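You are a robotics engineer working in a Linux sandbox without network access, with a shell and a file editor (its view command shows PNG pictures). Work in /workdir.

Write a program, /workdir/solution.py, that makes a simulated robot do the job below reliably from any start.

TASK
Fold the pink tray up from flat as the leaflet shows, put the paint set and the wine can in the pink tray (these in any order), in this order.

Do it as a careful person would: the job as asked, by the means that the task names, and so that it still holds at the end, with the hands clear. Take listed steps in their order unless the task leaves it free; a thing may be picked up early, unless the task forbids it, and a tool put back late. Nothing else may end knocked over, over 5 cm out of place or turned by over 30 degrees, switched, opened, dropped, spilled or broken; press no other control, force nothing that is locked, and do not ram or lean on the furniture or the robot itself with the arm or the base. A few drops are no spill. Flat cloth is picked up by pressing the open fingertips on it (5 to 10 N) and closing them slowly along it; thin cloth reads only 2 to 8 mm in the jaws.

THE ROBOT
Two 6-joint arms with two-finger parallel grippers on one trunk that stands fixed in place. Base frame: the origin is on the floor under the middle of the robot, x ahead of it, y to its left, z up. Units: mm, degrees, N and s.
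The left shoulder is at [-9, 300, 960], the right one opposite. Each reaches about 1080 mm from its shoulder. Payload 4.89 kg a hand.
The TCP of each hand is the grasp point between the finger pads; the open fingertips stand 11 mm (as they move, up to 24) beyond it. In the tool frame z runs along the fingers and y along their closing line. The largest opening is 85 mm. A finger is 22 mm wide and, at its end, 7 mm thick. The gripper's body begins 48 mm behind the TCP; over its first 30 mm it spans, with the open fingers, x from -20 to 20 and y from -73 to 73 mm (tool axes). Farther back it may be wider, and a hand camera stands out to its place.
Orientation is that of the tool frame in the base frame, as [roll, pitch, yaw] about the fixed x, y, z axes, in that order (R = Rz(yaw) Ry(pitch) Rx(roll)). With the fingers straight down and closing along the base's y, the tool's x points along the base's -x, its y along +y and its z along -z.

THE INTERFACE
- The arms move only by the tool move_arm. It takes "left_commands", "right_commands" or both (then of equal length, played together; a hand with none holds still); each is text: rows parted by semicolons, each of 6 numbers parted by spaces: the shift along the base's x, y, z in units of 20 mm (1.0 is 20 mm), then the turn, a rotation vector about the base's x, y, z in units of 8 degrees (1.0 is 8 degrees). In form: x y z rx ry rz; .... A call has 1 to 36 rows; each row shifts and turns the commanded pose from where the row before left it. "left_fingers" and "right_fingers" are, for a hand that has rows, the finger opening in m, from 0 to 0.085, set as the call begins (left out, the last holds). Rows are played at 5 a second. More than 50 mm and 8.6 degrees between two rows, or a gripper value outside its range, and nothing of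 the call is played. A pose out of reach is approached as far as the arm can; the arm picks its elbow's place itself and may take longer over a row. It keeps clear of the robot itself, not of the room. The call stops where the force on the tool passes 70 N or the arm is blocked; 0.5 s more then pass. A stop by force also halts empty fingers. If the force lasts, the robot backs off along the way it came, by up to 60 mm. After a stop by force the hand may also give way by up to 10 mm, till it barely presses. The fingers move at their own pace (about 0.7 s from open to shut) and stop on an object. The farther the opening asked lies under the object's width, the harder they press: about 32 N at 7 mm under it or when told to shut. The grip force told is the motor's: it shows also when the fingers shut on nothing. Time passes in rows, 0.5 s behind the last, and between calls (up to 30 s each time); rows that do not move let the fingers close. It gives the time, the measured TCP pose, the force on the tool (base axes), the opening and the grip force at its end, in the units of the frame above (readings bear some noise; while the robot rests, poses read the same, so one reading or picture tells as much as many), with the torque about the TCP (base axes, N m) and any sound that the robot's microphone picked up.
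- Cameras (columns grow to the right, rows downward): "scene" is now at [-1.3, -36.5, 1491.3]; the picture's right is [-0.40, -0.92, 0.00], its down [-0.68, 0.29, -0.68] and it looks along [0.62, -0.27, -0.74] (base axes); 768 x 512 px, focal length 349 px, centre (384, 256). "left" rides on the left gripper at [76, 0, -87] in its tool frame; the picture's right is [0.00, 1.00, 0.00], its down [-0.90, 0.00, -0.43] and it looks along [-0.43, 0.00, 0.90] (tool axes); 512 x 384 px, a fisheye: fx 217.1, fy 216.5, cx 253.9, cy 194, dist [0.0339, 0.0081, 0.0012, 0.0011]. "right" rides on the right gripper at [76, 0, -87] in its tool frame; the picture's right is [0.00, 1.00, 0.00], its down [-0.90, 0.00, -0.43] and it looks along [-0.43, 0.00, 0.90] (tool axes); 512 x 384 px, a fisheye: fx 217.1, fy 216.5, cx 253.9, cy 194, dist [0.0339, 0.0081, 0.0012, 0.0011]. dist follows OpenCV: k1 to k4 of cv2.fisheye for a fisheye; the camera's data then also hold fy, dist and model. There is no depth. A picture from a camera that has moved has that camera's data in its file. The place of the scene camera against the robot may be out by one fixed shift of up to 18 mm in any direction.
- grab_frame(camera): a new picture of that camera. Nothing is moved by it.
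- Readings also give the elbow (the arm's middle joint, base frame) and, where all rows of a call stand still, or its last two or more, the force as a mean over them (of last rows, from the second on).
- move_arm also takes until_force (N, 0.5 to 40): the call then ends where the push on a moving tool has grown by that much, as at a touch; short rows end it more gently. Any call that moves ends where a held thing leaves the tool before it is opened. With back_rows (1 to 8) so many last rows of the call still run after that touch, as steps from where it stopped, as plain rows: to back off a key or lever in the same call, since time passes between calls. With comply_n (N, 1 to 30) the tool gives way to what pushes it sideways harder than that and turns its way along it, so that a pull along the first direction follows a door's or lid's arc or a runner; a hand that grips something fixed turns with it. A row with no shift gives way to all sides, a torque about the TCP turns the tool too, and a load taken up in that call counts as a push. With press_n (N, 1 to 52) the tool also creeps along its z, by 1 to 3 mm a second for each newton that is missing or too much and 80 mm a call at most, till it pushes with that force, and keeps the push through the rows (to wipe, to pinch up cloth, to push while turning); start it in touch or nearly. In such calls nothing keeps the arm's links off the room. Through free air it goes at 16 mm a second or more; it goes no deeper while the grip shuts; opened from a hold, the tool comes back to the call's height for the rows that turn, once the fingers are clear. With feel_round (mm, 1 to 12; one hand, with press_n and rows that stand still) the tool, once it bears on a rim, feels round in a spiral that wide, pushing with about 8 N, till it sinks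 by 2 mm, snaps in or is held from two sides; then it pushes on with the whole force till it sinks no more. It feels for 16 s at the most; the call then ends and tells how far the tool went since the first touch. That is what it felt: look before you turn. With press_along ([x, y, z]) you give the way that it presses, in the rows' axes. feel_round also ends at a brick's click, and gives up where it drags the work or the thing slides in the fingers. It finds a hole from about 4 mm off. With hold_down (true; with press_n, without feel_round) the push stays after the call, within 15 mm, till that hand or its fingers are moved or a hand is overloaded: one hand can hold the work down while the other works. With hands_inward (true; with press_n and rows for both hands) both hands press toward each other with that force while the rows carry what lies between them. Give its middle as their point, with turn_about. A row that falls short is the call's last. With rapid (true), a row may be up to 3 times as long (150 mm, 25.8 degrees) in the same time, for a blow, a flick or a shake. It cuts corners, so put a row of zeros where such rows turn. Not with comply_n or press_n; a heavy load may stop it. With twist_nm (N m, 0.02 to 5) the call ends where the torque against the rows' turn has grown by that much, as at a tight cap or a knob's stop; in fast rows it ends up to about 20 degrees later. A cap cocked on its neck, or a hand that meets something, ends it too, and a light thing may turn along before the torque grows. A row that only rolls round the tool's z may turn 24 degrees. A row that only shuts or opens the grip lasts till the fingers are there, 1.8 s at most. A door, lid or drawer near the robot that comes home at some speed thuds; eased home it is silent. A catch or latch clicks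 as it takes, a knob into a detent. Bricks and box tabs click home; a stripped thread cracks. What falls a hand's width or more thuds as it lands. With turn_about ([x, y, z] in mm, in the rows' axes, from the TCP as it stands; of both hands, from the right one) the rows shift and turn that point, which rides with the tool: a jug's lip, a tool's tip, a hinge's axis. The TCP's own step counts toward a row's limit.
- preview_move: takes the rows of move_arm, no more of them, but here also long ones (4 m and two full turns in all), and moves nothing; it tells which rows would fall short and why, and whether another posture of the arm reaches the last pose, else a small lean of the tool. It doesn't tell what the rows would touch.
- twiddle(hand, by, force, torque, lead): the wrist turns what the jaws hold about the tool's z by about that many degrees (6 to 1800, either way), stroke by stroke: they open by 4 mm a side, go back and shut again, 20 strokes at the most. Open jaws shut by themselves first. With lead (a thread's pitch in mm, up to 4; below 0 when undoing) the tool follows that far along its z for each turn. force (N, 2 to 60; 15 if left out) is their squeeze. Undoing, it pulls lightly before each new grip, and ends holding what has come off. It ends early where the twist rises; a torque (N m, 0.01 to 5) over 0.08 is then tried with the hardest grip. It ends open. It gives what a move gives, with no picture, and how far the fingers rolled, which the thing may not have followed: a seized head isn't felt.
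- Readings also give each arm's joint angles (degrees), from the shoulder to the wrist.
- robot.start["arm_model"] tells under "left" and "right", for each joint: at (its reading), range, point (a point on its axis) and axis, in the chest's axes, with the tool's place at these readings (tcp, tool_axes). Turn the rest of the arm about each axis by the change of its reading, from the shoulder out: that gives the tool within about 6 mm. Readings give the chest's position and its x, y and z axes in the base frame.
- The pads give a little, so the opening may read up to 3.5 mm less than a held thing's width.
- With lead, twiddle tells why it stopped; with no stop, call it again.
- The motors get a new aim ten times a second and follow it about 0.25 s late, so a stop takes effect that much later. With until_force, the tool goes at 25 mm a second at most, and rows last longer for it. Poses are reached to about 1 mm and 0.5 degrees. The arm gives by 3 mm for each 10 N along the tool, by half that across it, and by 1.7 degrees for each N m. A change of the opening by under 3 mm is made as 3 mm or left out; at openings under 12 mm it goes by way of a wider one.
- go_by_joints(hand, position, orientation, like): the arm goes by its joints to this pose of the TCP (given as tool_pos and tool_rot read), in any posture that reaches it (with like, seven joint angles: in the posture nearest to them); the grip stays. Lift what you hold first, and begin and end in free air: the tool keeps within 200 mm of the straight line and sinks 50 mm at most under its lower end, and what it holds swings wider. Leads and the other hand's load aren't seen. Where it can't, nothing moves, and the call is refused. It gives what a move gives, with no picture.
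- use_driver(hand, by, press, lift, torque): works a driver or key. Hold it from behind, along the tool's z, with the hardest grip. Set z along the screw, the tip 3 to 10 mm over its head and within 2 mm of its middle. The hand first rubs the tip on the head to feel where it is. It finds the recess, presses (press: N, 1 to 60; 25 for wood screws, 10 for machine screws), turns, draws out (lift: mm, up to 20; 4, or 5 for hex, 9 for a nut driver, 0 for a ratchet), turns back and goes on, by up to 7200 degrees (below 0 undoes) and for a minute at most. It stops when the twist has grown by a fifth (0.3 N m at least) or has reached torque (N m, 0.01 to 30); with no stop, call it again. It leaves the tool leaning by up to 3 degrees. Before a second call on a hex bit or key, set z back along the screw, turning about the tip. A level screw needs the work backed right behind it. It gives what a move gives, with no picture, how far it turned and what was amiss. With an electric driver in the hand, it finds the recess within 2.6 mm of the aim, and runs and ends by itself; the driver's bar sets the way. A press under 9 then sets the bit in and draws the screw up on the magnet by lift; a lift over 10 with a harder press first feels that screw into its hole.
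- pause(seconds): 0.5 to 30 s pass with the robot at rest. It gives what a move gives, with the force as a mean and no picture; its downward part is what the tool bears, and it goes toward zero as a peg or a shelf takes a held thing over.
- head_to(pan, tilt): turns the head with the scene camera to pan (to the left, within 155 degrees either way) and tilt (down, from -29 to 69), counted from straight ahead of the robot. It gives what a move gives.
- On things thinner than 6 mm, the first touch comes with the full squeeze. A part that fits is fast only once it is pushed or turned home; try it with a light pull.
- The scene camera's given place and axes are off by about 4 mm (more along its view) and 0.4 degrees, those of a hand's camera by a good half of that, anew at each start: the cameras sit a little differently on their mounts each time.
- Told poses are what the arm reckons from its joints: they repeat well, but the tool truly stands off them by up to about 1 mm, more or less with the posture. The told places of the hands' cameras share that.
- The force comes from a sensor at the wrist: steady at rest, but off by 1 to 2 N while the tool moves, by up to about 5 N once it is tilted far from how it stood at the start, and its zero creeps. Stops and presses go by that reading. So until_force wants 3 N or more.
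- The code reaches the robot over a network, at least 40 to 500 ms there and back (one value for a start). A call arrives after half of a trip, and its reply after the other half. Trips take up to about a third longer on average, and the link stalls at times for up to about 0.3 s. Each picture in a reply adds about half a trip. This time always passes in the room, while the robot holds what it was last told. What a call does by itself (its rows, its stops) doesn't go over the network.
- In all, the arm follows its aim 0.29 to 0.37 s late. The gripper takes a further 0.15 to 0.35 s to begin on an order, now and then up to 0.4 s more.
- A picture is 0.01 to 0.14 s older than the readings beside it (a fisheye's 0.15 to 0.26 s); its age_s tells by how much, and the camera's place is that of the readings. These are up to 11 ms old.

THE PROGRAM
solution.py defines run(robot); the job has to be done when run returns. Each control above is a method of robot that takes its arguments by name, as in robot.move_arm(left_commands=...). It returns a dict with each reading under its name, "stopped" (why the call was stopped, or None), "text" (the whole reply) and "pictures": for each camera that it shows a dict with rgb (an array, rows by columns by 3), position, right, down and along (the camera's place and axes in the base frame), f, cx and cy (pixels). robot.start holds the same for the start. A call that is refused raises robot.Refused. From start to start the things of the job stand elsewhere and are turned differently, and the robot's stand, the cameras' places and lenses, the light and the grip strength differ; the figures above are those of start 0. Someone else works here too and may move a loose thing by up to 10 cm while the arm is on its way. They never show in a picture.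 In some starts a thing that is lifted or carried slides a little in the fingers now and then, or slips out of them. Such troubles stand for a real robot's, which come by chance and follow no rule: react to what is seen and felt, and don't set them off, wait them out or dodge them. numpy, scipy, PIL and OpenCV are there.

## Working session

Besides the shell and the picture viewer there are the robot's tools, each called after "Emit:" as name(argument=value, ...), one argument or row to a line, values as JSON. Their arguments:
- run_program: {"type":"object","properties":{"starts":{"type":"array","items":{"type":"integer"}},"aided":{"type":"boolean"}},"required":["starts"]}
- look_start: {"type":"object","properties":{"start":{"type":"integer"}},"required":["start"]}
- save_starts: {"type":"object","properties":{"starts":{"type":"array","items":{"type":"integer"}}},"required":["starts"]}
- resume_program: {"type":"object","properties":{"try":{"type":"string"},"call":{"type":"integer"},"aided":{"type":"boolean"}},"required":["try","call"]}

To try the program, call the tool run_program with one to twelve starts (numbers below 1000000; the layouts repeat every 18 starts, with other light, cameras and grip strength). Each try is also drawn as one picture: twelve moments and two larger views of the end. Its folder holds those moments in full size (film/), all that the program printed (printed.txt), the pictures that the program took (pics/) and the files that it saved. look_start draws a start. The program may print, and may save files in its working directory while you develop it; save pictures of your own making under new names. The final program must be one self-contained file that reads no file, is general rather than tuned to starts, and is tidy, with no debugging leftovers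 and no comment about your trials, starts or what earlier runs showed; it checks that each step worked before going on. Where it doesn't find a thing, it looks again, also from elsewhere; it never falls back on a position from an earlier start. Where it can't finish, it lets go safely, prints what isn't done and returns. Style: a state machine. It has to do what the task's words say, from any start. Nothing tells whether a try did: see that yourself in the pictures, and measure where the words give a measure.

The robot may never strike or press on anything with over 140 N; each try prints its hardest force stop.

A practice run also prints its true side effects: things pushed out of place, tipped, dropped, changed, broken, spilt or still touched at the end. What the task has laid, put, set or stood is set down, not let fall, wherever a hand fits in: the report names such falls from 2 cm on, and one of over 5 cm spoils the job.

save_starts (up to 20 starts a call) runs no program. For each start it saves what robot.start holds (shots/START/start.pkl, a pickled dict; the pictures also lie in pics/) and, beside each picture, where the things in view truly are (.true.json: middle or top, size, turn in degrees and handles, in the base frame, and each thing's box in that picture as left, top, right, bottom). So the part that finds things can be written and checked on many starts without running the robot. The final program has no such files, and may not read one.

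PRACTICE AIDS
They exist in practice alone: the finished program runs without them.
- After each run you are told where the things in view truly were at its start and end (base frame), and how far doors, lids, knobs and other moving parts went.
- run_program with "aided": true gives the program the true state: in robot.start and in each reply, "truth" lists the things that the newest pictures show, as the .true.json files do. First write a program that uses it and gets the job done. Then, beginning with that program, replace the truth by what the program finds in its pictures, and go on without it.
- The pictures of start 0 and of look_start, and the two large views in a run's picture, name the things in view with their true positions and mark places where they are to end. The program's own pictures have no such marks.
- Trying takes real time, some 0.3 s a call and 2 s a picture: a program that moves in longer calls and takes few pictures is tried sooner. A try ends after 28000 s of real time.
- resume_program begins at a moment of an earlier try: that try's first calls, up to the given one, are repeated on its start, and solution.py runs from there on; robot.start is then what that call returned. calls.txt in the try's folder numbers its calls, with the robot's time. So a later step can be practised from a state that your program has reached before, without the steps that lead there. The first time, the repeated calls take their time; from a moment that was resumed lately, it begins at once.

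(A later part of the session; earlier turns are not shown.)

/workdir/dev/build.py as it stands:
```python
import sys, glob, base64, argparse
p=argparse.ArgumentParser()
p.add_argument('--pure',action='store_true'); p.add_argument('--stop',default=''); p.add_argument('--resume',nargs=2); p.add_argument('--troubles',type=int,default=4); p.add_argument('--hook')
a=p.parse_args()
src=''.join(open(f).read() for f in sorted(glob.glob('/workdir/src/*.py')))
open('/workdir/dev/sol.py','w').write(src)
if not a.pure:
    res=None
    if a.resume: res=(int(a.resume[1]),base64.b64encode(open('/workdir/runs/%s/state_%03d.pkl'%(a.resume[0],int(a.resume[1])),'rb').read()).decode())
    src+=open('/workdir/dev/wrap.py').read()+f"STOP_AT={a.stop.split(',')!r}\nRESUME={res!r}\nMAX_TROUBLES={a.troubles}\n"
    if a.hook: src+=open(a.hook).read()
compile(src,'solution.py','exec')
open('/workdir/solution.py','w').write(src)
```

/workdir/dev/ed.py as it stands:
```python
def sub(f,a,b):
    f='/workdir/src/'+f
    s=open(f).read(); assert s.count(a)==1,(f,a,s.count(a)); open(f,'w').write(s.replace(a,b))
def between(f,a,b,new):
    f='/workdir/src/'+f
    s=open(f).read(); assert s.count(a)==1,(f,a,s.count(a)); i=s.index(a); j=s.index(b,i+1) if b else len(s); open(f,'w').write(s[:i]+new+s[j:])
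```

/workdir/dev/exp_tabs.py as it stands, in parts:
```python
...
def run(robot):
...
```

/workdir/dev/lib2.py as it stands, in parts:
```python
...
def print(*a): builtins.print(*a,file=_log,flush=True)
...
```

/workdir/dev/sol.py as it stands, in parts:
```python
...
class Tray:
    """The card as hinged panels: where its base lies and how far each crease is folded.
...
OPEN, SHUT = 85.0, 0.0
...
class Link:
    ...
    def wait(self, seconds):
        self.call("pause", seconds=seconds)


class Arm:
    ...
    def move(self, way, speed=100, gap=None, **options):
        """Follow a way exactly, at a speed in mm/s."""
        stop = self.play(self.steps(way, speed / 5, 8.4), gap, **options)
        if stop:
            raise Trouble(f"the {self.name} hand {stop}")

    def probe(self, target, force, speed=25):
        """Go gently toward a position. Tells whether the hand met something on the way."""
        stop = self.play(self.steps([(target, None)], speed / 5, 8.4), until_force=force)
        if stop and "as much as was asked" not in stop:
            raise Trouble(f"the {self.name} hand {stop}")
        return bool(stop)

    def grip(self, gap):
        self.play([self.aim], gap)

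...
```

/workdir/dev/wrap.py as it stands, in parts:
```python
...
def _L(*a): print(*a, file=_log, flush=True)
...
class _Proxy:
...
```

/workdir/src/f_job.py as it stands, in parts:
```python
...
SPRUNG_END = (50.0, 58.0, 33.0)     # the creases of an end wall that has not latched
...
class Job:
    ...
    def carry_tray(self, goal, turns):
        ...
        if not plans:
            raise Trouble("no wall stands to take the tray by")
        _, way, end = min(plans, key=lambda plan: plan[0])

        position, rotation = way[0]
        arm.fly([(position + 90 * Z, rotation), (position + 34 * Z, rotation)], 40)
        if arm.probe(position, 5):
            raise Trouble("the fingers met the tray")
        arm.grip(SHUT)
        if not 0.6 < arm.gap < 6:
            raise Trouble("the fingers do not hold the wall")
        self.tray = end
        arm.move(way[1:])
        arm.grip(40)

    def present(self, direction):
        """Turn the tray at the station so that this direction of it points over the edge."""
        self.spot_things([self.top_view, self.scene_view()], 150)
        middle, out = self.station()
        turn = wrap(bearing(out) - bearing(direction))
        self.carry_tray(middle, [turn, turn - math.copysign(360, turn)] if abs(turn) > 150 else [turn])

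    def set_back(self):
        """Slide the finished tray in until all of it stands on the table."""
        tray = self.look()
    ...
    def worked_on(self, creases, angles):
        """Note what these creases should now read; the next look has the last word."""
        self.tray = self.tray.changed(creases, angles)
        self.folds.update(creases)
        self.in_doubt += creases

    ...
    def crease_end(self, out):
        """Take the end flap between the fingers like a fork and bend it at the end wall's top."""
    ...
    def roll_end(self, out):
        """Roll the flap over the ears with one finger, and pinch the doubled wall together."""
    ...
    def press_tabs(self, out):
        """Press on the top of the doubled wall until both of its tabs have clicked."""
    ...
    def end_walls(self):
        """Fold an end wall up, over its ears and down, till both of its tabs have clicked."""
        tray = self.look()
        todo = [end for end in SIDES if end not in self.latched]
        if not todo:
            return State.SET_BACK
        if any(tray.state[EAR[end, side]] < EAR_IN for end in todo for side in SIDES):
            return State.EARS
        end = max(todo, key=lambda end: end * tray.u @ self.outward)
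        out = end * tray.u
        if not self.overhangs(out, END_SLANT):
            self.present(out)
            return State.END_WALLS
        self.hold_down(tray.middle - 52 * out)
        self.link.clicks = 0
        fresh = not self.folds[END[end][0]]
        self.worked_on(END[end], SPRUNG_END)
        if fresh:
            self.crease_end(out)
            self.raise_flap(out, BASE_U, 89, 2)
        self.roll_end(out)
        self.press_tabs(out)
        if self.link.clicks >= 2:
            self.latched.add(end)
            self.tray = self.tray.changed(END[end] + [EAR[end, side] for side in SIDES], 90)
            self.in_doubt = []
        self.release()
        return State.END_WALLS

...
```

```bash
cd /workdir/dev; cat > /tmp/e.py <<'E'
from ed import *
sub('f_job.py','''        arm.grip(SHUT)
        arm.grip(25)
        arm.move([(arm.aim[0] + 55 * Z, None)])

''','''        arm.grip(SHUT)
        arm.grip(25)

    def seat_tabs(self, out):
        """Push the inner wall's foot outward, so that its tabs drop off the rims of their slots."""
        arm = self.right

        def fork(reach, z):
            return self.fork(out, reach, z, 90, 25)

        arm.move([fork(99, 6.5)], speed=25)
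        arm.probe(fork(113, 6.5)[0], 8, speed=5)
        self.link.wait(1)
        arm.move([fork(96, 8), fork(96, 72)])

''')
sub('f_job.py','''        self.roll_end(out)
        self.press_tabs(out)
''','''        self.roll_end(out)
        self.seat_tabs(out)
        self.press_tabs(out)
''')
E
PYTHONPATH=.:$PYTHONPATH python /tmp/e.py; cd ..; cat > /tmp/hook_end.py <<'E'
_old_note = _Proxy.note
def _note(s, rep):
    _old_note(s, rep)
    who = [fr.name for fr in _tb.extract_stack()]
    if 'seat_tabs' in who or 'press_tabs' in who or ('roll_end' in who and 'grip' in who):
        T = {t['name'][10:]: t.get('now') for t in rep.get('truth', []) or []}
        _L('        ENDS', [[T.get(e + ' ' + p) for p in ('outer wall', 'wall top', 'inner wall')] for e in ('left', 'right')])
_Proxy.note = _note
E
python dev/build.py --hook /tmp/hook_end.py; grep -n "def seat_tabs" -A14 solution.py
```

```text
1318:    def seat_tabs(self, out):
1319-        """Push the inner wall's foot outward, so that its tabs drop off the rims of their slots."""
1320-        arm = self.right
1321-
1322-        def fork(reach, z):
1323-            return self.fork(out, reach, z, 90, 25)
1324-
1325-        arm.move([fork(99, 6.5)], speed=25)
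1326-        arm.probe(fork(113, 6.5)[0], 8, speed=5)
1327-        self.link.wait(1)
1328-        arm.move([fork(96, 8), fork(96, 72)])
1329-
1330-    def press_tabs(self, out):
1331-        """Press on the top of the doubled wall until both of its tabs have clicked."""
1332-        arm = self.right
```

Emit:
run_program(
  starts=[102,103,105,106,107,180],
  aided=true,
)

```text
start 102: the program ran to its end; ended at 598 s after 242 calls; force stops 0; side effects: none; picture: runs/053_start102/film.png
truly, at the start (base frame, mm): pink tray middle [738.0, -155.0, 741.0], turned 7.0 degrees; paint set middle [402.0, -222.0, 758.0], turned 20.0 degrees; pink tray inside top [737.0, -151.0, 742.0], turned 7.0 degrees; wine can middle [1041.0, -147.0, 787.0], turned 113.0 degrees; leaflet middle [632.0, 161.0, 873.0], turned -7.0 degrees; pink tray left front ear middle [611.0, -267.0, 741.0], turned to -0.0 degrees (shut 90.0, open 0.0); pink tray left inner wall middle [546.0, -179.0, 741.0], turned to -0.0 degrees (shut 90.0, open 0.0); pink tray left wall top middle [574.0, -176.0, 741.0], turned to -0.0 degrees (shut 90.0, open 0.0); pink tray left outer wall middle [602.0, -172.0, 741.0], turned to 0.0 degrees (shut 90.0, open 0.0); pink tray front wall middle [750.0, -251.0, 741.0], turned to -0.0 degrees (shut 90.0, open 0.0); pink tray left back ear middle [587.0, -78.0, 741.0], turned to -0.0 degrees (shut 90.0, open 0.0); pink tray back wall middle [726.0, -58.0, 741.0], turned to -0.0 degrees (shut 90.0, open 0.0); pink tray right back ear middle [865.0, -42.0, 741.0], turned to -0.0 degrees (shut 90.0, open 0.0); pink tray right front ear middle [889.0, -232.0, 741.0], turned to -0.0 degrees (shut 90.0, open 0.0)
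truly, at the end (base frame, mm): pink tray middle [720.0, -162.0, 741.0], turned -90.0 degrees; paint set middle [722.0, -196.0, 760.0], turned 0.0 degrees; pink tray inside top [724.0, -162.0, 742.0], turned -90.0 degrees; wine can middle [725.0, -118.0, 789.0], turned 122.0 degrees; pink tray right wall top middle [720.0, -271.0, 793.0], turned to 88.7 degrees (shut 90.0, open 0.0); pink tray right outer wall middle [720.0, -273.0, 767.0], turned to 89.5 degrees (shut 90.0, open 0.0); pink tray right inner wall middle [720.0, -268.0, 767.0], turned to 90.5 degrees (shut 90.0, open 0.0); pink tray right back ear middle [760.0, -271.0, 766.0], turned to 89.6 degrees (shut 90.0, open 0.0); pink tray right front ear middle [681.0, -271.0, 765.0], turned to 89.6 degrees (shut 90.0, open 0.0); pink tray back wall middle [792.0, -162.0, 767.0], turned to 89.3 degrees (shut 90.0, open 0.0); pink tray front wall middle [649.0, -162.0, 767.0], turned to 89.9 degrees (shut 90.0, open 0.0); pink tray left wall top middle [721.0, -53.0, 793.0], turned to 89.0 degrees (shut 90.0, open 0.0); pink tray left inner wall middle [721.0, -56.0, 767.0], turned to 90.2 degrees (shut 90.0, open 0.0); pink tray left outer wall middle [721.0, -51.0, 767.0], turned to 89.5 degrees (shut 90.0, open 0.0); pink tray left back ear middle [760.0, -54.0, 766.0], turned to 89.6 degrees (shut 90.0, open 0.0); pink tray left front ear middle [681.0, -54.0, 765.0], turned to 89.6 degrees (shut 90.0, open 0.0)
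truly, parts that move: pink tray left front ear turns from 90 (shut) to 0 (open) degrees: -0 at the start, -27.7 to 146.9 on the way, 89.6 at the end; pink tray left inner wall turns from 90 (shut) to 0 (open) degrees: -0 at the start, -0 to 107.4 on the way, 90.2 at the end; pink tray left wall top turns from 90 (shut) to 0 (open) degrees: -0 at the start, -0 to 103.7 on the way, 89 at the end; pink tray left outer wall turns from 90 (shut) to 0 (open) degrees: 0 at the start, -0.6 to 90.5 on the way, 89.5 at the end; pink tray front wall turns from 90 (shut) to 0 (open) degrees: -0 at the start, -0 to 149.9 on the way, 89.9 at the end; pink tray left back ear turns from 90 (shut) to 0 (open) degrees: -0 at the start, -27.8 to 148.7 on the way, 89.6 at the end; pink tray back wall turns from 90 (shut) to 0 (open) degrees: -0 at the start, -0.1 to 150.2 on the way, 89.3 at the end; pink tray right back ear turns from 90 (shut) to 0 (open) degrees: -0 at the start, -27.8 to 145.9 on the way, 89.6 at the end
The tray is folded and loaded.

start 103: the program ran to its end; ended at 631 s after 252 calls; force stops 0; side effects: none; picture: runs/053_start103/film.png
truly, at the start (base frame, mm): pink tray middle [586.0, -61.0, 741.0], turned -146.0 degrees; paint set middle [316.0, -24.0, 758.0], turned -41.0 degrees; pink tray inside top [589.0, -64.0, 742.0], turned -146.0 degrees; wine can middle [1018.0, -12.0, 787.0], turned 153.0 degrees; pink tray left front ear middle [648.0, 97.0, 741.0], turned to -0.0 degrees (shut 90.0, open 0.0); leaflet middle [790.0, 228.0, 873.0], turned -2.0 degrees; pink tray front wall middle [531.0, 20.0, 741.0], turned to -0.0 degrees (shut 90.0, open 0.0); pink tray right back ear middle [525.0, -219.0, 741.0], turned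 to -0.0 degrees (shut 90.0, open 0.0); pink tray back wall middle [641.0, -141.0, 741.0], turned to -0.0 degrees (shut 90.0, open 0.0); pink tray left outer wall middle [699.0, 17.0, 741.0], turned to 0.0 degrees (shut 90.0, open 0.0); pink tray left wall top middle [723.0, 33.0, 741.0], turned to -0.0 degrees (shut 90.0, open 0.0); pink tray left inner wall middle [746.0, 48.0, 741.0], turned to -0.0 degrees (shut 90.0, open 0.0); pink tray right front ear middle [417.0, -61.0, 741.0], turned to -0.0 degrees (shut 90.0, open 0.0); pink tray left back ear middle [756.0, -60.0, 741.0], turned to -0.0 degrees (shut 90.0, open 0.0); pink tray right outer wall middle [473.0, -138.0, 741.0], turned to 0.0 degrees (shut 90.0, open 0.0); pink tray right wall top middle [450.0, -154.0, 741.0], turned to -0.0 degrees (shut 90.0, open 0.0)
truly, at the end (base frame, mm): pink tray middle [636.0, -110.0, 741.0], turned -90.0 degrees; paint set middle [637.0, -141.0, 760.0], turned 1.0 degrees; pink tray inside top [640.0, -109.0, 742.0], turned -90.0 degrees; wine can middle [635.0, -65.0, 789.0], turned 163.0 degrees; pink tray right wall top middle [636.0, -218.0, 793.0], turned to 88.5 degrees (shut 90.0, open 0.0); pink tray right outer wall middle [636.0, -221.0, 767.0], turned to 89.5 degrees (shut 90.0, open 0.0); pink tray right inner wall middle [636.0, -215.0, 767.0], turned to 90.7 degrees (shut 90.0, open 0.0); pink tray right front ear middle [597.0, -218.0, 766.0], turned to 89.6 degrees (shut 90.0, open 0.0); pink tray right back ear middle [676.0, -218.0, 766.0], turned to 89.6 degrees (shut 90.0, open 0.0); pink tray front wall middle [564.0, -110.0, 767.0], turned to 89.7 degrees (shut 90.0, open 0.0); pink tray back wall middle [707.0, -109.0, 767.0], turned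 to 89.3 degrees (shut 90.0, open 0.0); pink tray left wall top middle [635.0, -1.0, 793.0], turned to 88.9 degrees (shut 90.0, open 0.0); pink tray left inner wall middle [635.0, -4.0, 767.0], turned to 90.3 degrees (shut 90.0, open 0.0); pink tray left outer wall middle [635.0, 2.0, 767.0], turned to 89.5 degrees (shut 90.0, open 0.0); pink tray left front ear middle [595.0, -1.0, 766.0], turned to 89.6 degrees (shut 90.0, open 0.0); pink tray left back ear middle [674.0, -1.0, 766.0], turned to 89.6 degrees (shut 90.0, open 0.0)
truly, parts that move: pink tray left front ear turns from 90 (shut) to 0 (open) degrees: -0 at the start, -29.2 to 143.5 on the way, 89.6 at the end; pink tray front wall turns from 90 (shut) to 0 (open) degrees: -0 at the start, -0 to 150.5 on the way, 89.7 at the end; pink tray right back ear turns from 90 (shut) to 0 (open) degrees: -0 at the start, -29.5 to 146.3 on the way, 89.6 at the end; pink tray back wall turns from 90 (shut) to 0 (open) degrees: -0 at the start, -0 to 150.6 on the way, 89.3 at the end; pink tray left outer wall turns from 90 (shut) to 0 (open) degrees: 0 at the start, -0.9 to 90.5 on the way, 89.5 at the end; pink tray left wall top turns from 90 (shut) to 0 (open) degrees: -0 at the start, -0 to 103.9 on the way, 88.9 at the end; pink tray left inner wall turns from 90 (shut) to 0 (open) degrees: -0 at the start, -0 to 106.9 on the way, 90.3 at the end; pink tray right front ear turns from 90 (shut) to 0 (open) degrees: -0 at the start, -29.2 to 152.1 on the way, 89.6 at the end
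The tray is folded and loaded.

start 105: the program ran to its end; ended at 567 s after 235 calls; force stops 0; side effects: none; picture: runs/053_start105/film.png
truly, at the start (base frame, mm): pink tray middle [685.0, 20.0, 741.0], turned -19.0 degrees; paint set middle [326.0, 104.0, 758.0], turned -114.0 degrees; pink tray inside top [686.0, 24.0, 742.0], turned -19.0 degrees; wine can middle [1004.0, -70.0, 787.0], turned -94.0 degrees; leaflet middle [568.0, 357.0, 873.0], turned -10.0 degrees; pink tray left back ear middle [583.0, 156.0, 741.0], turned to -0.0 degrees (shut 90.0, open 0.0); pink tray back wall middle [716.0, 112.0, 741.0], turned to -0.0 degrees (shut 90.0, open 0.0); pink tray left wall top middle [528.0, 74.0, 741.0], turned to -0.0 degrees (shut 90.0, open 0.0); pink tray left outer wall middle [555.0, 64.0, 741.0], turned to 0.0 degrees (shut 90.0, open 0.0); pink tray left inner wall middle [502.0, 83.0, 741.0], turned to -0.0 degrees (shut 90.0, open 0.0); pink tray front wall middle [653.0, -72.0, 741.0], turned to -0.0 degrees (shut 90.0, open 0.0); pink tray right front ear middle [786.0, -116.0, 741.0], turned to -0.0 degrees (shut 90.0, open 0.0); pink tray right back ear middle [848.0, 65.0, 741.0], turned to -0.0 degrees (shut 90.0, open 0.0); pink tray left front ear middle [521.0, -25.0, 741.0], turned to -0.0 degrees (shut 90.0, open 0.0)
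truly, at the end (base frame, mm): pink tray middle [681.0, -11.0, 741.0], turned 90.0 degrees; paint set middle [683.0, -44.0, 760.0], turned -180.0 degrees; pink tray inside top [677.0, -11.0, 742.0], turned 90.0 degrees; wine can middle [681.0, 32.0, 789.0], turned -78.0 degrees; pink tray left wall top middle [681.0, -120.0, 793.0], turned to 89.1 degrees (shut 90.0, open 0.0); pink tray left outer wall middle [681.0, -122.0, 767.0], turned to 89.5 degrees (shut 90.0, open 0.0); pink tray left inner wall middle [681.0, -117.0, 767.0], turned to 90.1 degrees (shut 90.0, open 0.0); pink tray left back ear middle [642.0, -120.0, 765.0], turned to 89.6 degrees (shut 90.0, open 0.0); pink tray left front ear middle [720.0, -120.0, 766.0], turned to 89.6 degrees (shut 90.0, open 0.0); pink tray back wall middle [610.0, -11.0, 767.0], turned to 90.1 degrees (shut 90.0, open 0.0); pink tray front wall middle [752.0, -11.0, 767.0], turned to 89.4 degrees (shut 90.0, open 0.0); leaflet middle [568.0, 357.0, 873.0], turned -10.0 degrees; pink tray right wall top middle [681.0, 98.0, 793.0], turned to 88.4 degrees (shut 90.0, open 0.0); pink tray right inner wall middle [681.0, 95.0, 767.0], turned to 90.8 degrees (shut 90.0, open 0.0); pink tray right outer wall middle [681.0, 100.0, 767.0], turned to 89.5 degrees (shut 90.0, open 0.0); pink tray right back ear middle [642.0, 98.0, 765.0], turned to 89.6 degrees (shut 90.0, open 0.0)
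truly, parts that move: pink tray left back ear turns from 90 (shut) to 0 (open) degrees: -0 at the start, -30.1 to 154.4 on the way, 89.6 at the end; pink tray back wall turns from 90 (shut) to 0 (open) degrees: -0 at the start, -0.1 to 150.7 on the way, 90.1 at the end; pink tray left wall top turns from 90 (shut) to 0 (open) degrees: -0 at the start, -0 to 104 on the way, 89.1 at the end; pink tray left outer wall turns from 90 (shut) to 0 (open) degrees: 0 at the start, -1.9 to 90.5 on the way, 89.5 at the end; pink tray left inner wall turns from 90 (shut) to 0 (open) degrees: -0 at the start, -0 to 95 on the way, 90.1 at the end; pink tray front wall turns from 90 (shut) to 0 (open) degrees: -0 at the start, -0 to 149.8 on the way, 89.4 at the end; pink tray right front ear turns from 90 (shut) to 0 (open) degrees: -0 at the start, -27.7 to 149.4 on the way, 89.6 at the end; pink tray right back ear turns from 90 (shut) to 0 (open) degrees: -0 at the start, -30.1 to 140 on the way, 89.6 at the end
The tray is folded and loaded.

start 106: the program ran to its end; ended at 584 s after 254 calls; force stops 0; side effects: none; picture: runs/053_start106/film.png
truly, at the start (base frame, mm): pink tray middle [695.0, -141.0, 741.0], turned -157.0 degrees; paint set middle [405.0, -14.0, 758.0], turned 29.0 degrees; pink tray inside top [696.0, -145.0, 742.0], turned -157.0 degrees; wine can middle [1041.0, 35.0, 787.0], turned 67.0 degrees; pink tray right back ear middle [603.0, -283.0, 741.0], turned to -0.0 degrees (shut 90.0, open 0.0); leaflet middle [733.0, 178.0, 873.0], turned 1.0 degrees; pink tray right wall top middle [542.0, -205.0, 741.0], turned to -0.0 degrees (shut 90.0, open 0.0); pink tray right inner wall middle [517.0, -215.0, 741.0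], turned to -0.0 degrees (shut 90.0, open 0.0); pink tray right outer wall middle [569.0, -194.0, 741.0], turned to 0.0 degrees (shut 90.0, open 0.0); pink tray back wall middle [732.0, -230.0, 741.0], turned to -0.0 degrees (shut 90.0, open 0.0); pink tray right front ear middle [529.0, -107.0, 741.0], turned to -0.0 degrees (shut 90.0, open 0.0); pink tray front wall middle [657.0, -51.0, 741.0], turned to -0.0 degrees (shut 90.0, open 0.0); pink tray left front ear middle [787.0, 1.0, 741.0], turned to -0.0 degrees (shut 90.0, open 0.0); pink tray left back ear middle [861.0, -175.0, 741.0], turned to -0.0 degrees (shut 90.0, open 0.0); pink tray left outer wall middle [821.0, -88.0, 741.0], turned to 0.0 degrees (shut 90.0, open 0.0)
truly, at the end (base frame, mm): pink tray middle [702.0, -160.0, 741.0], turned 91.0 degrees; paint set middle [706.0, -193.0, 760.0], turned 1.0 degrees; pink tray inside top [698.0, -160.0, 742.0], turned 91.0 degrees; wine can middle [706.0, -116.0, 789.0], turned 68.0 degrees; pink tray left wall top middle [704.0, -269.0, 793.0], turned to 88.7 degrees (shut 90.0, open 0.0); pink tray left outer wall middle [704.0, -271.0, 767.0], turned to 89.5 degrees (shut 90.0, open 0.0); pink tray left inner wall middle [704.0, -266.0, 767.0], turned to 90.5 degrees (shut 90.0, open 0.0); pink tray left back ear middle [665.0, -270.0, 765.0], turned to 89.6 degrees (shut 90.0, open 0.0); pink tray left front ear middle [744.0, -268.0, 766.0], turned to 89.6 degrees (shut 90.0, open 0.0); pink tray back wall middle [631.0, -162.0, 767.0], turned to 90.1 degrees (shut 90.0, open 0.0); pink tray front wall middle [774.0, -159.0, 767.0], turned to 89.3 degrees (shut 90.0, open 0.0); pink tray right wall top middle [700.0, -51.0, 793.0], turned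 to 88.7 degrees (shut 90.0, open 0.0); pink tray right inner wall middle [700.0, -54.0, 767.0], turned to 90.5 degrees (shut 90.0, open 0.0); pink tray right outer wall middle [700.0, -49.0, 767.0], turned to 89.5 degrees (shut 90.0, open 0.0); pink tray right back ear middle [661.0, -52.0, 765.0], turned to 89.6 degrees (shut 90.0, open 0.0); pink tray right front ear middle [740.0, -51.0, 766.0], turned to 89.6 degrees (shut 90.0, open 0.0)
truly, parts that move: pink tray right back ear turns from 90 (shut) to 0 (open) degrees: -0 at the start, -27.7 to 146 on the way, 89.6 at the end; pink tray right wall top turns from 90 (shut) to 0 (open) degrees: -0 at the start, -0 to 101.1 on the way, 88.7 at the end; pink tray right inner wall turns from 90 (shut) to 0 (open) degrees: -0 at the start, -0 to 105.6 on the way, 90.5 at the end; pink tray right outer wall turns from 90 (shut) to 0 (open) degrees: 0 at the start, -0.3 to 90.3 on the way, 89.5 at the end; pink tray back wall turns from 90 (shut) to 0 (open) degrees: -0 at the start, -0 to 149.9 on the way, 90.1 at the end; pink tray right front ear turns from 90 (shut) to 0 (open) degrees: -0 at the start, -27.7 to 149.1 on the way, 89.6 at the end; pink tray front wall turns from 90 (shut) to 0 (open) degrees: -0 at the start, -0 to 150.1 on the way, 89.3 at the end; pink tray left front ear turns from 90 (shut) to 0 (open) degrees: -0 at the start, -27.7 to 143.6 on the way, 89.6 at the end
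The tray is folded and loaded.

start 107: the program ran to its end; ended at 529 s after 240 calls; force stops 0; side effects: none; picture: runs/053_start107/film.png
truly, at the start (base frame, mm): pink tray middle [680.0, 31.0, 741.0], turned -42.0 degrees; paint set middle [393.0, -11.0, 758.0], turned -48.0 degrees; pink tray inside top [682.0, 34.0, 742.0], turned -42.0 degrees; wine can middle [994.0, -19.0, 787.0], turned 103.0 degrees; pink tray right front ear middle [721.0, -134.0, 741.0], turned to -0.0 degrees (shut 90.0, open 0.0); pink tray front wall middle [615.0, -42.0, 741.0], turned to -0.0 degrees (shut 90.0, open 0.0); pink tray left inner wall middle [536.0, 160.0, 741.0], turned to -0.0 degrees (shut 90.0, open 0.0); leaflet middle [730.0, 354.0, 873.0], turned -13.0 degrees; pink tray left wall top middle [557.0, 141.0, 741.0], turned to -0.0 degrees (shut 90.0, open 0.0); pink tray left back ear middle [639.0, 195.0, 741.0], turned to -0.0 degrees (shut 90.0, open 0.0); pink tray left outer wall middle [578.0, 122.0, 741.0], turned to 0.0 degrees (shut 90.0, open 0.0); pink tray right outer wall middle [782.0, -60.0, 741.0], turned to 0.0 degrees (shut 90.0, open 0.0); pink tray right wall top middle [803.0, -79.0, 741.0], turned to -0.0 degrees (shut 90.0, open 0.0); pink tray right inner wall middle [824.0, -98.0, 741.0], turned to -0.0 degrees (shut 90.0, open 0.0); pink tray left front ear middle [512.0, 53.0, 741.0], turned to -0.0 degrees (shut 90.0, open 0.0); pink tray back wall middle [744.0, 103.0, 741.0], turned to -0.0 degrees (shut 90.0, open 0.0)
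truly, at the end (base frame, mm): pink tray middle [691.0, -11.0, 741.0], turned -90.0 degrees; paint set middle [692.0, -42.0, 760.0], turned 0.0 degrees; pink tray inside top [695.0, -11.0, 742.0], turned -90.0 degrees; wine can middle [696.0, 34.0, 789.0], turned 115.0 degrees; pink tray right wall top middle [691.0, -120.0, 793.0], turned to 88.8 degrees (shut 90.0, open 0.0); pink tray right outer wall middle [691.0, -122.0, 767.0], turned to 89.5 degrees (shut 90.0, open 0.0); pink tray right inner wall middle [691.0, -117.0, 767.0], turned to 90.4 degrees (shut 90.0, open 0.0); pink tray right back ear middle [731.0, -119.0, 766.0], turned to 89.6 degrees (shut 90.0, open 0.0); pink tray right front ear middle [652.0, -120.0, 766.0], turned to 89.6 degrees (shut 90.0, open 0.0); pink tray back wall middle [762.0, -11.0, 767.0], turned to 89.3 degrees (shut 90.0, open 0.0); pink tray front wall middle [619.0, -11.0, 767.0], turned to 89.8 degrees (shut 90.0, open 0.0); pink tray left wall top middle [690.0, 98.0, 793.0], turned to 88.6 degrees (shut 90.0, open 0.0); pink tray left inner wall middle [690.0, 95.0, 767.0], turned to 90.6 degrees (shut 90.0, open 0.0); pink tray left outer wall middle [690.0, 100.0, 767.0], turned to 89.5 degrees (shut 90.0, open 0.0); pink tray left back ear middle [730.0, 98.0, 766.0], turned to 89.6 degrees (shut 90.0, open 0.0); pink tray left front ear middle [651.0, 98.0, 766.0], turned to 89.6 degrees (shut 90.0, open 0.0)
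truly, parts that move: pink tray right front ear turns from 90 (shut) to 0 (open) degrees: -0 at the start, -27.7 to 147.9 on the way, 89.6 at the end; pink tray front wall turns from 90 (shut) to 0 (open) degrees: -0 at the start, -0 to 149.9 on the way, 89.8 at the end; pink tray left inner wall turns from 90 (shut) to 0 (open) degrees: -0 at the start, -0 to 106.1 on the way, 90.6 at the end; pink tray left wall top turns from 90 (shut) to 0 (open) degrees: -0 at the start, -0 to 103.7 on the way, 88.6 at the end; pink tray left back ear turns from 90 (shut) to 0 (open) degrees: -0 at the start, -27.7 to 145.9 on the way, 89.6 at the end; pink tray left outer wall turns from 90 (shut) to 0 (open) degrees: 0 at the start, -1 to 90.9 on the way, 89.5 at the end; pink tray right outer wall turns from 90 (shut) to 0 (open) degrees: 0 at the start, -1.2 to 90.5 on the way, 89.5 at the end; pink tray right wall top turns from 90 (shut) to 0 (open) degrees: -0 at the start, -0 to 104.1 on the way, 88.8 at the end
The tray is folded and loaded.

start 180: the program ran to its end; ended at 562 s after 240 calls; force stops 0; side effects: none; picture: runs/053_start180/film.png
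truly, at the start (base frame, mm): pink tray middle [683.0, -288.0, 741.0], turned 122.0 degrees; paint set middle [457.0, -98.0, 758.0], turned -148.0 degrees; pink tray inside top [679.0, -291.0, 742.0], turned 122.0 degrees; wine can middle [930.0, -568.0, 787.0], turned 149.0 degrees; pink tray right front ear middle [688.0, -119.0, 741.0], turned to -0.0 degrees (shut 90.0, open 0.0); pink tray right inner wall middle [579.0, -125.0, 741.0], turned to -0.0 degrees (shut 90.0, open 0.0); pink tray right wall top middle [594.0, -149.0, 741.0], turned to -0.0 degrees (shut 90.0, open 0.0); pink tray right outer wall middle [609.0, -173.0, 741.0], turned to 0.0 degrees (shut 90.0, open 0.0); pink tray left back ear middle [677.0, -458.0, 741.0], turned to -0.0 degrees (shut 90.0, open 0.0); pink tray right back ear middle [527.0, -221.0, 741.0], turned to -0.0 degrees (shut 90.0, open 0.0); pink tray back wall middle [601.0, -340.0, 741.0], turned to -0.0 degrees (shut 90.0, open 0.0); leaflet middle [934.0, -170.0, 873.0], turned -50.0 degrees; pink tray front wall middle [765.0, -236.0, 741.0], turned to -0.0 degrees (shut 90.0, open 0.0); pink tray left outer wall middle [756.0, -404.0, 741.0], turned to 0.0 degrees (shut 90.0, open 0.0); pink tray left wall top middle [771.0, -428.0, 741.0], turned to -0.0 degrees (shut 90.0, open 0.0); pink tray left inner wall middle [786.0, -451.0, 741.0], turned to -0.0 degrees (shut 90.0, open 0.0)
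truly, at the end (base frame, mm): pink tray middle [607.0, -332.0, 741.0], turned 50.0 degrees; paint set middle [587.0, -358.0, 760.0], turned 140.0 degrees; pink tray inside top [604.0, -330.0, 742.0], turned 50.0 degrees; wine can middle [636.0, -298.0, 789.0], turned 170.0 degrees; pink tray left wall top middle [536.0, -415.0, 793.0], turned to 88.5 degrees (shut 90.0, open 0.0); pink tray left outer wall middle [535.0, -417.0, 767.0], turned to 89.5 degrees (shut 90.0, open 0.0); pink tray left inner wall middle [538.0, -413.0, 767.0], turned to 90.7 degrees (shut 90.0, open 0.0); pink tray left back ear middle [507.0, -390.0, 765.0], turned to 89.6 degrees (shut 90.0, open 0.0); pink tray left front ear middle [567.0, -441.0, 766.0], turned to 89.6 degrees (shut 90.0, open 0.0); pink tray back wall middle [552.0, -287.0, 767.0], turned to 90.2 degrees (shut 90.0, open 0.0); pink tray front wall middle [661.0, -378.0, 767.0], turned to 89.3 degrees (shut 90.0, open 0.0); pink tray right wall top middle [677.0, -249.0, 793.0], turned to 88.6 degrees (shut 90.0, open 0.0); pink tray right inner wall middle [675.0, -251.0, 767.0], turned to 90.6 degrees (shut 90.0, open 0.0); pink tray right back ear middle [647.0, -224.0, 765.0], turned to 89.6 degrees (shut 90.0, open 0.0); pink tray right outer wall middle [678.0, -247.0, 767.0], turned to 89.5 degrees (shut 90.0, open 0.0); pink tray right front ear middle [707.0, -275.0, 766.0], turned to 89.6 degrees (shut 90.0, open 0.0)
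truly, parts that move: pink tray right front ear turns from 90 (shut) to 0 (open) degrees: -0 at the start, -27.9 to 149.5 on the way, 89.6 at the end; pink tray right inner wall turns from 90 (shut) to 0 (open) degrees: -0 at the start, -0 to 107.2 on the way, 90.6 at the end; pink tray right wall top turns from 90 (shut) to 0 (open) degrees: -0 at the start, -0 to 101 on the way, 88.6 at the end; pink tray right outer wall turns from 90 (shut) to 0 (open) degrees: 0 at the start, 0 to 90 on the way, 89.5 at the end; pink tray left back ear turns from 90 (shut) to 0 (open) degrees: -0 at the start, -28.3 to 149.5 on the way, 89.6 at the end; pink tray right back ear turns from 90 (shut) to 0 (open) degrees: -0 at the start, -28.3 to 143.9 on the way, 89.6 at the end; pink tray back wall turns from 90 (shut) to 0 (open) degrees: -0 at the start, -0 to 150.3 on the way, 90.2 at the end; pink tray front wall turns from 90 (shut) to 0 (open) degrees: -0 at the start, -0.1 to 150.2 on the way, 89.3 at the end
The tray is folded and loaded.
```

```bash
cd /workdir; for s in 102 103 105 106 107 180; do echo "== $s"; grep -E -A1 "seat_tabs/(probe|wait)|press_tabs/probe|roll_end/grip" runs/053_start$s/log.txt | grep -v "^--" | sed -E 's/STOP.*/STOP/; s/end_walls\///; s/\[-?180.0, -?0.0, [-0-9.]+\]//; s/\[None, None, None\],? ?//; s/j6 -?[0-9]+//' | awk '{$1=$1};1' | paste - - | sed -E 's/\[-?[0-9.]+, -?0\.[0-9], -?0\.[0-9]\]//; s/ENDS//' | grep -v "g 6\." | cut -c1-170; done
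```

```text
== 102
#148 t386 roll_end/grip r 1 [719.9, -344.4, 779.0] F [-0.0, -1.0, 0.0] g 25.5	 [[89.5, 82.6, 96.6], ]
#150 t391 seat_tabs/probe r 14 [719.7, -355.9, 769.3] F [-1.0, 3.0, -1.0] g 26.2 STOP	 [[89.5, 85.0, 95.5], ]
#151 t393 seat_tabs/wait r [719.8, -355.9, 769.3] F [-1.0, 4.0, -1.0] g 26.2	 [[89.5, 85.0, 95.5], ]
#155 t400 press_tabs/probe r 8 [720.0, -344.7, 818.4] F [0.0, 0.0, 1.0] g 0.0 click, click STOP	 [[89.4, 89.0, 90.3], ]
#195 t492 roll_end/grip r 1 [719.2, -346.5, 779.9] F  g 24.7	 [[89.5, 89.0, 90.2], [89.5, 84.1, 95.1]]
#197 t497 seat_tabs/probe r 14 [719.3, -357.3, 769.9] F [0.0, 3.0, -0.0] g 25.1 STOP	 [[89.5, 89.0, 90.2], [89.5, 86.3, 94.2]]
#198 t499 seat_tabs/wait r [719.5, -357.4, 769.8] F [-1.0, 3.0, 1.0] g 25.1	 [[89.5, 89.0, 90.2], [89.5, 86.7, 93.8]]
#202 t506 press_tabs/probe r 8 [719.5, -347.2, 818.0] F [1.0, -1.0, 2.0] g 0.0 click, click STOP	 [[89.5, 89.0, 90.2], [89.6, 88.7, 90.5]]
== 103
#146 t387 roll_end/grip r 1 [635.2, -293.2, 779.8] F [-0.0, 0.0, 1.0] g 25.2	 [[89.5, 81.8, 97.3], ]
#148 t392 seat_tabs/probe r 14 [634.5, -303.2, 769.4] F [0.0, 2.0, -0.0] g 25.2 STOP	 [[89.5, 84.3, 96.1], ]
#149 t394 seat_tabs/wait r [634.4, -303.2, 769.4] F [0.0, 2.0, -0.0] g 25.2	 [[89.5, 84.3, 96.1], ]
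#153 t402 press_tabs/probe r 8 [636.2, -292.4, 817.7] F [0.0, 0.0, 2.0] g 0.0 click, click STOP	 [[89.5, 88.9, 90.3], ]
#193 t494 roll_end/grip r 1 [635.6, -292.8, 779.5] F  g 25.2	 [[89.5, 88.9, 90.3], [89.5, 82.4, 96.8]]
#195 t499 seat_tabs/probe r 14 [635.7, -303.0, 768.3] F [1.0, 2.0, -0.0] g 25.2 STOP	 [[89.5, 88.9, 90.3], [89.6, 84.6, 95.8]]
#196 t501 seat_tabs/wait r [635.6, -303.0, 768.4] F [1.0, 2.0, -0.0] g 25.2	 [[89.5, 88.9, 90.3], [89.6, 84.6, 95.8]]
#200 t508 press_tabs/probe r 8 [634.8, -291.0, 817.9] F [-1.0, -0.0, 2.0] g 0.0 click, click STOP	 [[89.5, 89.0, 90.3], [89.5, 88.5, 90.7]]
== 105
#140 t356 roll_end/grip r 1 [679.1, -196.1, 778.9] F [0.0, 1.0, 1.0] g 25.1	 [, [89.5, 84.9, 94.3]]
#142 t361 seat_tabs/probe r 14 [678.3, -206.0, 768.7] F [-2.0, 3.0, -0.0] g 25.7 STOP	 [, [89.5, 86.6, 93.8]]
#143 t362 seat_tabs/wait r [678.5, -206.0, 768.7] F [-2.0, 4.0, -0.0] g 25.7	 [, [89.5, 86.6, 93.8]]
#147 t370 press_tabs/probe r 8 [679.1, -195.5, 817.8] F [0.0, 1.0, 2.0] g 0.0 click, click STOP	 [, [89.5, 88.4, 90.8]]
#188 t462 roll_end/grip r 1 [678.8, -196.7, 778.9] F [-0.0, 1.0, 1.0] g 25.1	 [[89.5, 87.5, 91.7], [89.5, 88.4, 90.8]]
#190 t467 seat_tabs/probe r 14 [678.6, -206.8, 769.4] F [1.0, 4.0, -1.0] g 25.7 click, click STOP	 [[89.5, 89.0, 91.5], [89.5, 88.4, 90.8]]
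#191 t469 seat_tabs/wait r [678.5, -206.8, 769.4] F [1.0, 4.0, -1.0] g 25.7	 [[89.5, 89.0, 91.5], [89.5, 88.4, 90.8]]
#195 t476 press_tabs/probe r 8 [679.5, -196.1, 817.8] F [-0.0, 2.0, 1.0] g 0.0 STOP	 [[89.5, 89.1, 90.1], [89.5, 88.4, 90.8]]
== 106
#148 t361 roll_end/grip r 1 [705.2, -346.6, 778.9] F [0.0, -0.0, 1.0] g 25.2	 [, [89.5, 81.8, 97.3]]
#150 t366 seat_tabs/probe r 14 [705.0, -356.7, 768.4] F [2.0, 2.0, 0.0] g 25.7 STOP	 [, [89.5, 84.5, 96.0]]
#151 t368 seat_tabs/wait r [705.0, -356.8, 768.4] F [2.0, 3.0, 0.0] g 25.7	 [, [89.5, 84.5, 96.0]]
#155 t374 press_tabs/probe r 8 [705.5, -346.6, 817.6] F [1.0, 0.0, 4.0] g 0.0 click, click STOP	 [, [89.5, 88.7, 90.5]]
#195 t461 roll_end/grip r 1 [705.0, -346.5, 779.1] F [0.0, -1.0, 1.0] g 25.7	 [[89.5, 83.4, 95.8], [89.5, 88.7, 90.5]]
#197 t466 seat_tabs/probe r 14 [705.1, -357.5, 768.7] F [2.0, 2.0, 0.0] g 26.0 STOP	 [[89.5, 85.5, 94.9], [89.5, 88.7, 90.5]]
#198 t467 seat_tabs/wait r [705.0, -357.5, 768.8] F [1.0, 2.0, 1.0] g 26.0	 [[89.5, 85.5, 94.9], [89.5, 88.7, 90.5]]
#202 t474 press_tabs/probe r 8 [705.6, -347.2, 817.5] F [1.0, -0.0, 4.0] g 0.0 click, click STOP	 [[89.5, 88.7, 90.5], [89.5, 88.7, 90.5]]
== 107
#146 t340 roll_end/grip r 1 [690.7, -192.9, 778.4] F  g 25.2	 [[89.5, 83.2, 95.9], [0.1, -0.0, -0.0]]
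#148 t344 seat_tabs/probe r 14 [690.3, -204.0, 767.7] F [1.0, 3.0, -0.0] g 25.6 STOP	 [[89.5, 85.9, 94.6], ]
#149 t346 seat_tabs/wait r [690.2, -204.0, 767.7] F [1.0, 3.0, 0.0] g 25.6	 [[89.5, 85.9, 94.6], ]
#153 t352 press_tabs/probe r 8 [690.6, -193.5, 817.4] F [-0.0, -0.0, 2.0] g 0.0 click, click STOP	 [[89.5, 88.5, 90.7], ]
#193 t435 roll_end/grip r 1 [690.2, -196.1, 778.4] F  g 25.2	 [[89.5, 88.6, 90.6], [89.5, 82.3, 96.9]]
#195 t440 seat_tabs/probe r 14 [690.0, -206.3, 767.3] F [1.0, 2.0, -0.0] g 25.6 STOP	 [[89.5, 88.6, 90.6], [89.5, 85.1, 95.3]]
#196 t441 seat_tabs/wait r [690.2, -206.4, 767.3] F [-1.0, 2.0, -0.0] g 25.6	 [[89.5, 88.6, 90.6], [89.5, 85.1, 95.3]]
#200 t447 press_tabs/probe r 8 [689.8, -194.8, 817.2] F [-1.0, -0.0, 3.0] g 0.0 click, click STOP	 [[89.5, 88.6, 90.6], [89.5, 88.8, 90.4]]
== 180
#146 t360 roll_end/grip r 1 [479.5, -473.9, 779.5] F  g 25.2	 [[0.3, 0.0, 0.0], [89.5, 80.7, 98.4]]
#148 t364 seat_tabs/probe r 14 [472.2, -481.4, 769.0] F [4.0, 2.0, -1.0] g 25.6 STOP	 [, [89.5, 83.4, 97.0]]
#149 t366 seat_tabs/wait r [472.1, -481.4, 769.0] F [4.0, 2.0, -1.0] g 25.6	 [, [89.5, 83.4, 97.0]]
#153 t373 press_tabs/probe r 8 [479.0, -472.9, 817.9] F [1.0, 1.0, 1.0] g 0.0 click, click STOP	 [, [89.4, 88.6, 90.6]]
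#193 t462 roll_end/grip r 1 [478.1, -473.6, 779.1] F [1.0, 0.0, 1.0] g 25.2	 [[89.5, 82.6, 96.5], [89.5, 88.6, 90.6]]
#195 t467 seat_tabs/probe r 14 [471.0, -481.1, 768.9] F [5.0, 2.0, -1.0] g 25.6 STOP	 [[89.5, 85.2, 95.3], [89.5, 88.6, 90.6]]
#196 t469 seat_tabs/wait r [470.9, -481.0, 768.9] F [4.0, 2.0, -0.0] g 25.6	 [[89.5, 85.2, 95.3], [89.5, 88.6, 90.6]]
#200 t475 press_tabs/probe r 8 [478.2, -471.8, 818.1] F [1.0, 0.0, 2.0] g 0.0 click, click STOP	 [[89.5, 88.5, 90.7], [89.5, 88.6, 90.6]]
```

```bash
cd /workdir/dev; cat > /tmp/e.py <<'E'
from ed import *
sub('f_job.py','''        self.link.clicks = 0
        fresh = not self.folds[END[end][0]]
        self.worked_on(END[end], SPRUNG_END)
        if fresh:
            self.crease_end(out)
''','''        fresh = not self.folds[END[end][0]]
        self.worked_on(END[end], SPRUNG_END)
        if fresh:
            self.link.clicks = 0
            self.crease_end(out)
''')
sub('f_job.py','''        if self.link.clicks >= 2:
            self.latched.add(end)
''','''        if self.link.clicks >= 2:
            self.link.clicks = 0
            self.latched.add(end)
''')
E
PYTHONPATH=.:$PYTHONPATH python /tmp/e.py; cd ..; grep -E "STATE end_walls|READ" runs/033_start80/log.txt | tail -12 | cut -c1-150; ls runs/033_start80/*.pkl | tail -12; ls runs/041_start182/pics | grep png | tail -22 | tr '\n' ' '; tail -42 runs/041_start182/calls.txt | awk '{printf "%s:%s:%s ", $1,$2,substr($4,1,1)}'
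```

```text
STATE end_walls after call 148 t378
  READ 0.2s [798.2, -88.0, 740.8, 270.5] [88, 89, 84, 86, 90, 90, 0, 0, 0, 90, 90, 90]
STATE end_walls after call 156 t398
  READ 0.2s [797.6, -87.7, 740.8, 449.7] [89, 92, 82, 87, 90, 90, 0, 0, 0, 90, 90, 90]
STATE end_walls after call 198 t488
  READ 0.5s [799.7, -88.4, 740.8, 449.9] [89, 91, 81, 87, 90, 90, 88, 50, 31, 90, 90, 90]
STATE end_walls after call 223 t540
  READ 0.3s [802.1, -90.1, 740.8, 450.3] [92, 92, 90, 90, 90, 90, 90, 90, 90, 90, 90, 90]
  READ 0.2s [803.1, -13.0, 740.8, 449.8] [93, 91, 90, 90, 90, 90, 90, 90, 90, 90, 90, 90]
  READ 0.2s [802.9, -13.0, 740.8, 449.8] [93, 92, 90, 90, 90, 90, 90, 90, 90, 90, 90, 90]
  READ 0.2s [802.9, -13.5, 740.8, 449.8] [93, 92, 90, 90, 90, 90, 90, 90, 90, 90, 90, 90]
  READ 0.2s [802.9, -13.1, 740.8, 449.8] [93, 92, 90, 90, 90, 90, 90, 90, 90, 90, 90, 90]
runs/033_start80/state_148.pkl
runs/033_start80/state_156.pkl
runs/033_start80/state_198.pkl
runs/033_start80/state_223.pkl
runs/033_start80/state_225.pkl
runs/033_start80/state_230.pkl
runs/033_start80/state_232.pkl
runs/033_start80/state_244.pkl
runs/033_start80/state_246.pkl
runs/033_start80/state_258.pkl
runs/033_start80/state_272.pkl
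runs/033_start80/state_274.pkl
134_scene.png 142_right.png 149_right.png 165_right.png 172_right.png 205_right.png 206_scene.png 213_right.png 220_right.png 252_right.png 260_right.png 262_right.png 264_right.png 274_right.png 276_scene.png 277_right.png 279_right.png 281_right.png 292_right.png 294_right.png 296_right.png 306_right.png 223:481.2:m 224:481.3:g 225:483.1:m 226:485.1:m 227:486.8:m 228:488.4:m 229:489.2:m 230:490.6:m 231:493.1:m 232:495.1:m 233:495.1:g 234:497.7:m 235:497.7:g 236:497.9:g 237:503.8:m 238:503.8:g 239:506.3:m 240:506.3:g 241:508.5:m 242:510.5:m 243:512.1:m 244:517.0:m 245:519.6:m 246:522.8:m 247:524.4:m 248:525.8:m 249:527.6:m 250:527.7:g 251:533.7:m 252:533.7:g 253:538.6:m 254:538.7:g 255:541.5:m 256:542.9:m 257:546.7:m 258:549.4:m 259:552.4:m 260:553.8:m 261:555.6:m 262:557.5:m 263:557.5:g 264:560.4:m 
```

```bash
cd /workdir; cat /tmp/hook_end.py > /tmp/hook_seat.py; cat >> /tmp/hook_seat.py <<'E'
def HOOK(job, P):
    job.tray = Tray([797.6, -87.7, 740.8, 449.7, 89, 92, 82, 87, 90, 90, 0, 0, 0, 90, 90, 90])
    out = -job.tray.u
    job.seat_tabs(out); job.press_tabs(out)
    print('clicks', job.link.clicks)
E
python dev/build.py --resume 033_start80 156 --hook /tmp/hook_seat.py
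python - <<'E'
from PIL import Image, ImageDraw
def tile(run,names):
    out=[]
    for n in names:
        im=Image.open(f'/workdir/runs/{run}/pics/{n}.png').convert('RGB').resize((512,384))
        ImageDraw.Draw(im).text((5,5),run[-3:]+' '+n,fill=(255,255,0))
        out.append(im)
    return out
ims=tile('041_start182',['262_right','264_right','274_right','276_scene','279_right','281_right'])
W=Image.new('RGB',(512*3,384*2))
for i,im in enumerate(ims): W.paste(im,(512*(i%3),384*(i//3)))
W.save('/tmp/m1.png')
E
```

```text
(no output)
```

Emit:
resume_program(
  try="033_start80",
  call=185,
  aided=true,
)

```text
start 80: the program ran to its end; ended at 480 s after 8 calls; force stops 0; side effects: kit tray is still touched; picture: runs/054_start80/film.png
truly, at the start (base frame, mm): pink tray middle [762.0, 10.0, 741.0], turned 27.0 degrees; paint set middle [417.0, -28.0, 758.0], turned -59.0 degrees; pink tray inside top [761.0, 13.0, 742.0], turned 27.0 degrees; wine can middle [1033.0, 124.0, 787.0], turned -49.0 degrees; leaflet middle [593.0, 283.0, 873.0], turned 9.0 degrees; pink tray left front ear middle [680.0, -138.0, 741.0], turned to -0.0 degrees (shut 90.0, open 0.0); pink tray left inner wall middle [590.0, -77.0, 741.0], turned to -0.0 degrees (shut 90.0, open 0.0); pink tray left wall top middle [615.0, -64.0, 741.0], turned to -0.0 degrees (shut 90.0, open 0.0); pink tray left outer wall middle [640.0, -51.0, 741.0], turned to 0.0 degrees (shut 90.0, open 0.0); pink tray left back ear middle [594.0, 33.0, 741.0], turned to -0.0 degrees (shut 90.0, open 0.0); pink tray front wall middle [806.0, -77.0, 741.0], turned to -0.0 degrees (shut 90.0, open 0.0); pink tray back wall middle [719.0, 97.0, 741.0], turned to -0.0 degrees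 (shut 90.0, open 0.0); pink tray right back ear middle [845.0, 158.0, 741.0], turned to -0.0 degrees (shut 90.0, open 0.0)
truly, at the end (base frame, mm): pink tray middle [800.0, -89.0, 741.0], turned 90.0 degrees; paint set middle [417.0, -28.0, 758.0], turned -59.0 degrees; pink tray inside top [796.0, -89.0, 742.0], turned 90.0 degrees; wine can middle [1033.0, 124.0, 787.0], turned -49.0 degrees; pink tray left wall top middle [799.0, -198.0, 793.0], turned to 88.7 degrees (shut 90.0, open 0.0); pink tray right inner wall middle [800.0, 16.0, 768.0], turned to 90.6 degrees (shut 90.0, open 0.0); pink tray right outer wall middle [800.0, 22.0, 767.0], turned to 89.5 degrees (shut 90.0, open 0.0); pink tray right wall top middle [800.0, 19.0, 793.0], turned to 88.6 degrees (shut 90.0, open 0.0); pink tray left inner wall middle [800.0, -195.0, 767.0], turned to 90.5 degrees (shut 90.0, open 0.0); pink tray left outer wall middle [799.0, -200.0, 767.0], turned to 89.5 degrees (shut 90.0, open 0.0); pink tray right front ear middle [840.0, 19.0, 766.0], turned to 89.6 degrees (shut 90.0, open 0.0); pink tray right back ear middle [761.0, 19.0, 766.0], turned to 89.6 degrees (shut 90.0, open 0.0); pink tray left back ear middle [760.0, -198.0, 766.0], turned to 89.6 degrees (shut 90.0, open 0.0); pink tray left front ear middle [839.0, -198.0, 766.0], turned to 89.6 degrees (shut 90.0, open 0.0); pink tray front wall middle [871.0, -90.0, 767.0], turned to 89.0 degrees (shut 90.0, open 0.0); pink tray back wall middle [729.0, -89.0, 767.0], turned to 89.2 degrees (shut 90.0, open 0.0)
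truly, parts that move: pink tray left front ear turns from 90 (shut) to 0 (open) degrees: -0 at the start, -27.4 to 141.2 on the way, 89.6 at the end; pink tray left inner wall turns from 90 (shut) to 0 (open) degrees: -0 at the start, -0 to 108 on the way, 90.5 at the end; pink tray left wall top turns from 90 (shut) to 0 (open) degrees: -0 at the start, -0 to 104 on the way, 88.7 at the end; pink tray left outer wall turns from 90 (shut) to 0 (open) degrees: 0 at the start, -1.2 to 90.5 on the way, 89.5 at the end; pink tray left back ear turns from 90 (shut) to 0 (open) degrees: -0 at the start, -25.4 to 148.7 on the way, 89.6 at the end; pink tray front wall turns from 90 (shut) to 0 (open) degrees: -0 at the start, -0 to 148.9 on the way, 89 at the end; pink tray back wall turns from 90 (shut) to 0 (open) degrees: -0 at the start, -0.1 to 148.2 on the way, 89.2 at the end; pink tray right back ear turns from 90 (shut) to 0 (open) degrees: -0 at the start, -25.4 to 139.6 on the way, 89.6 at the end
clicks 2
```

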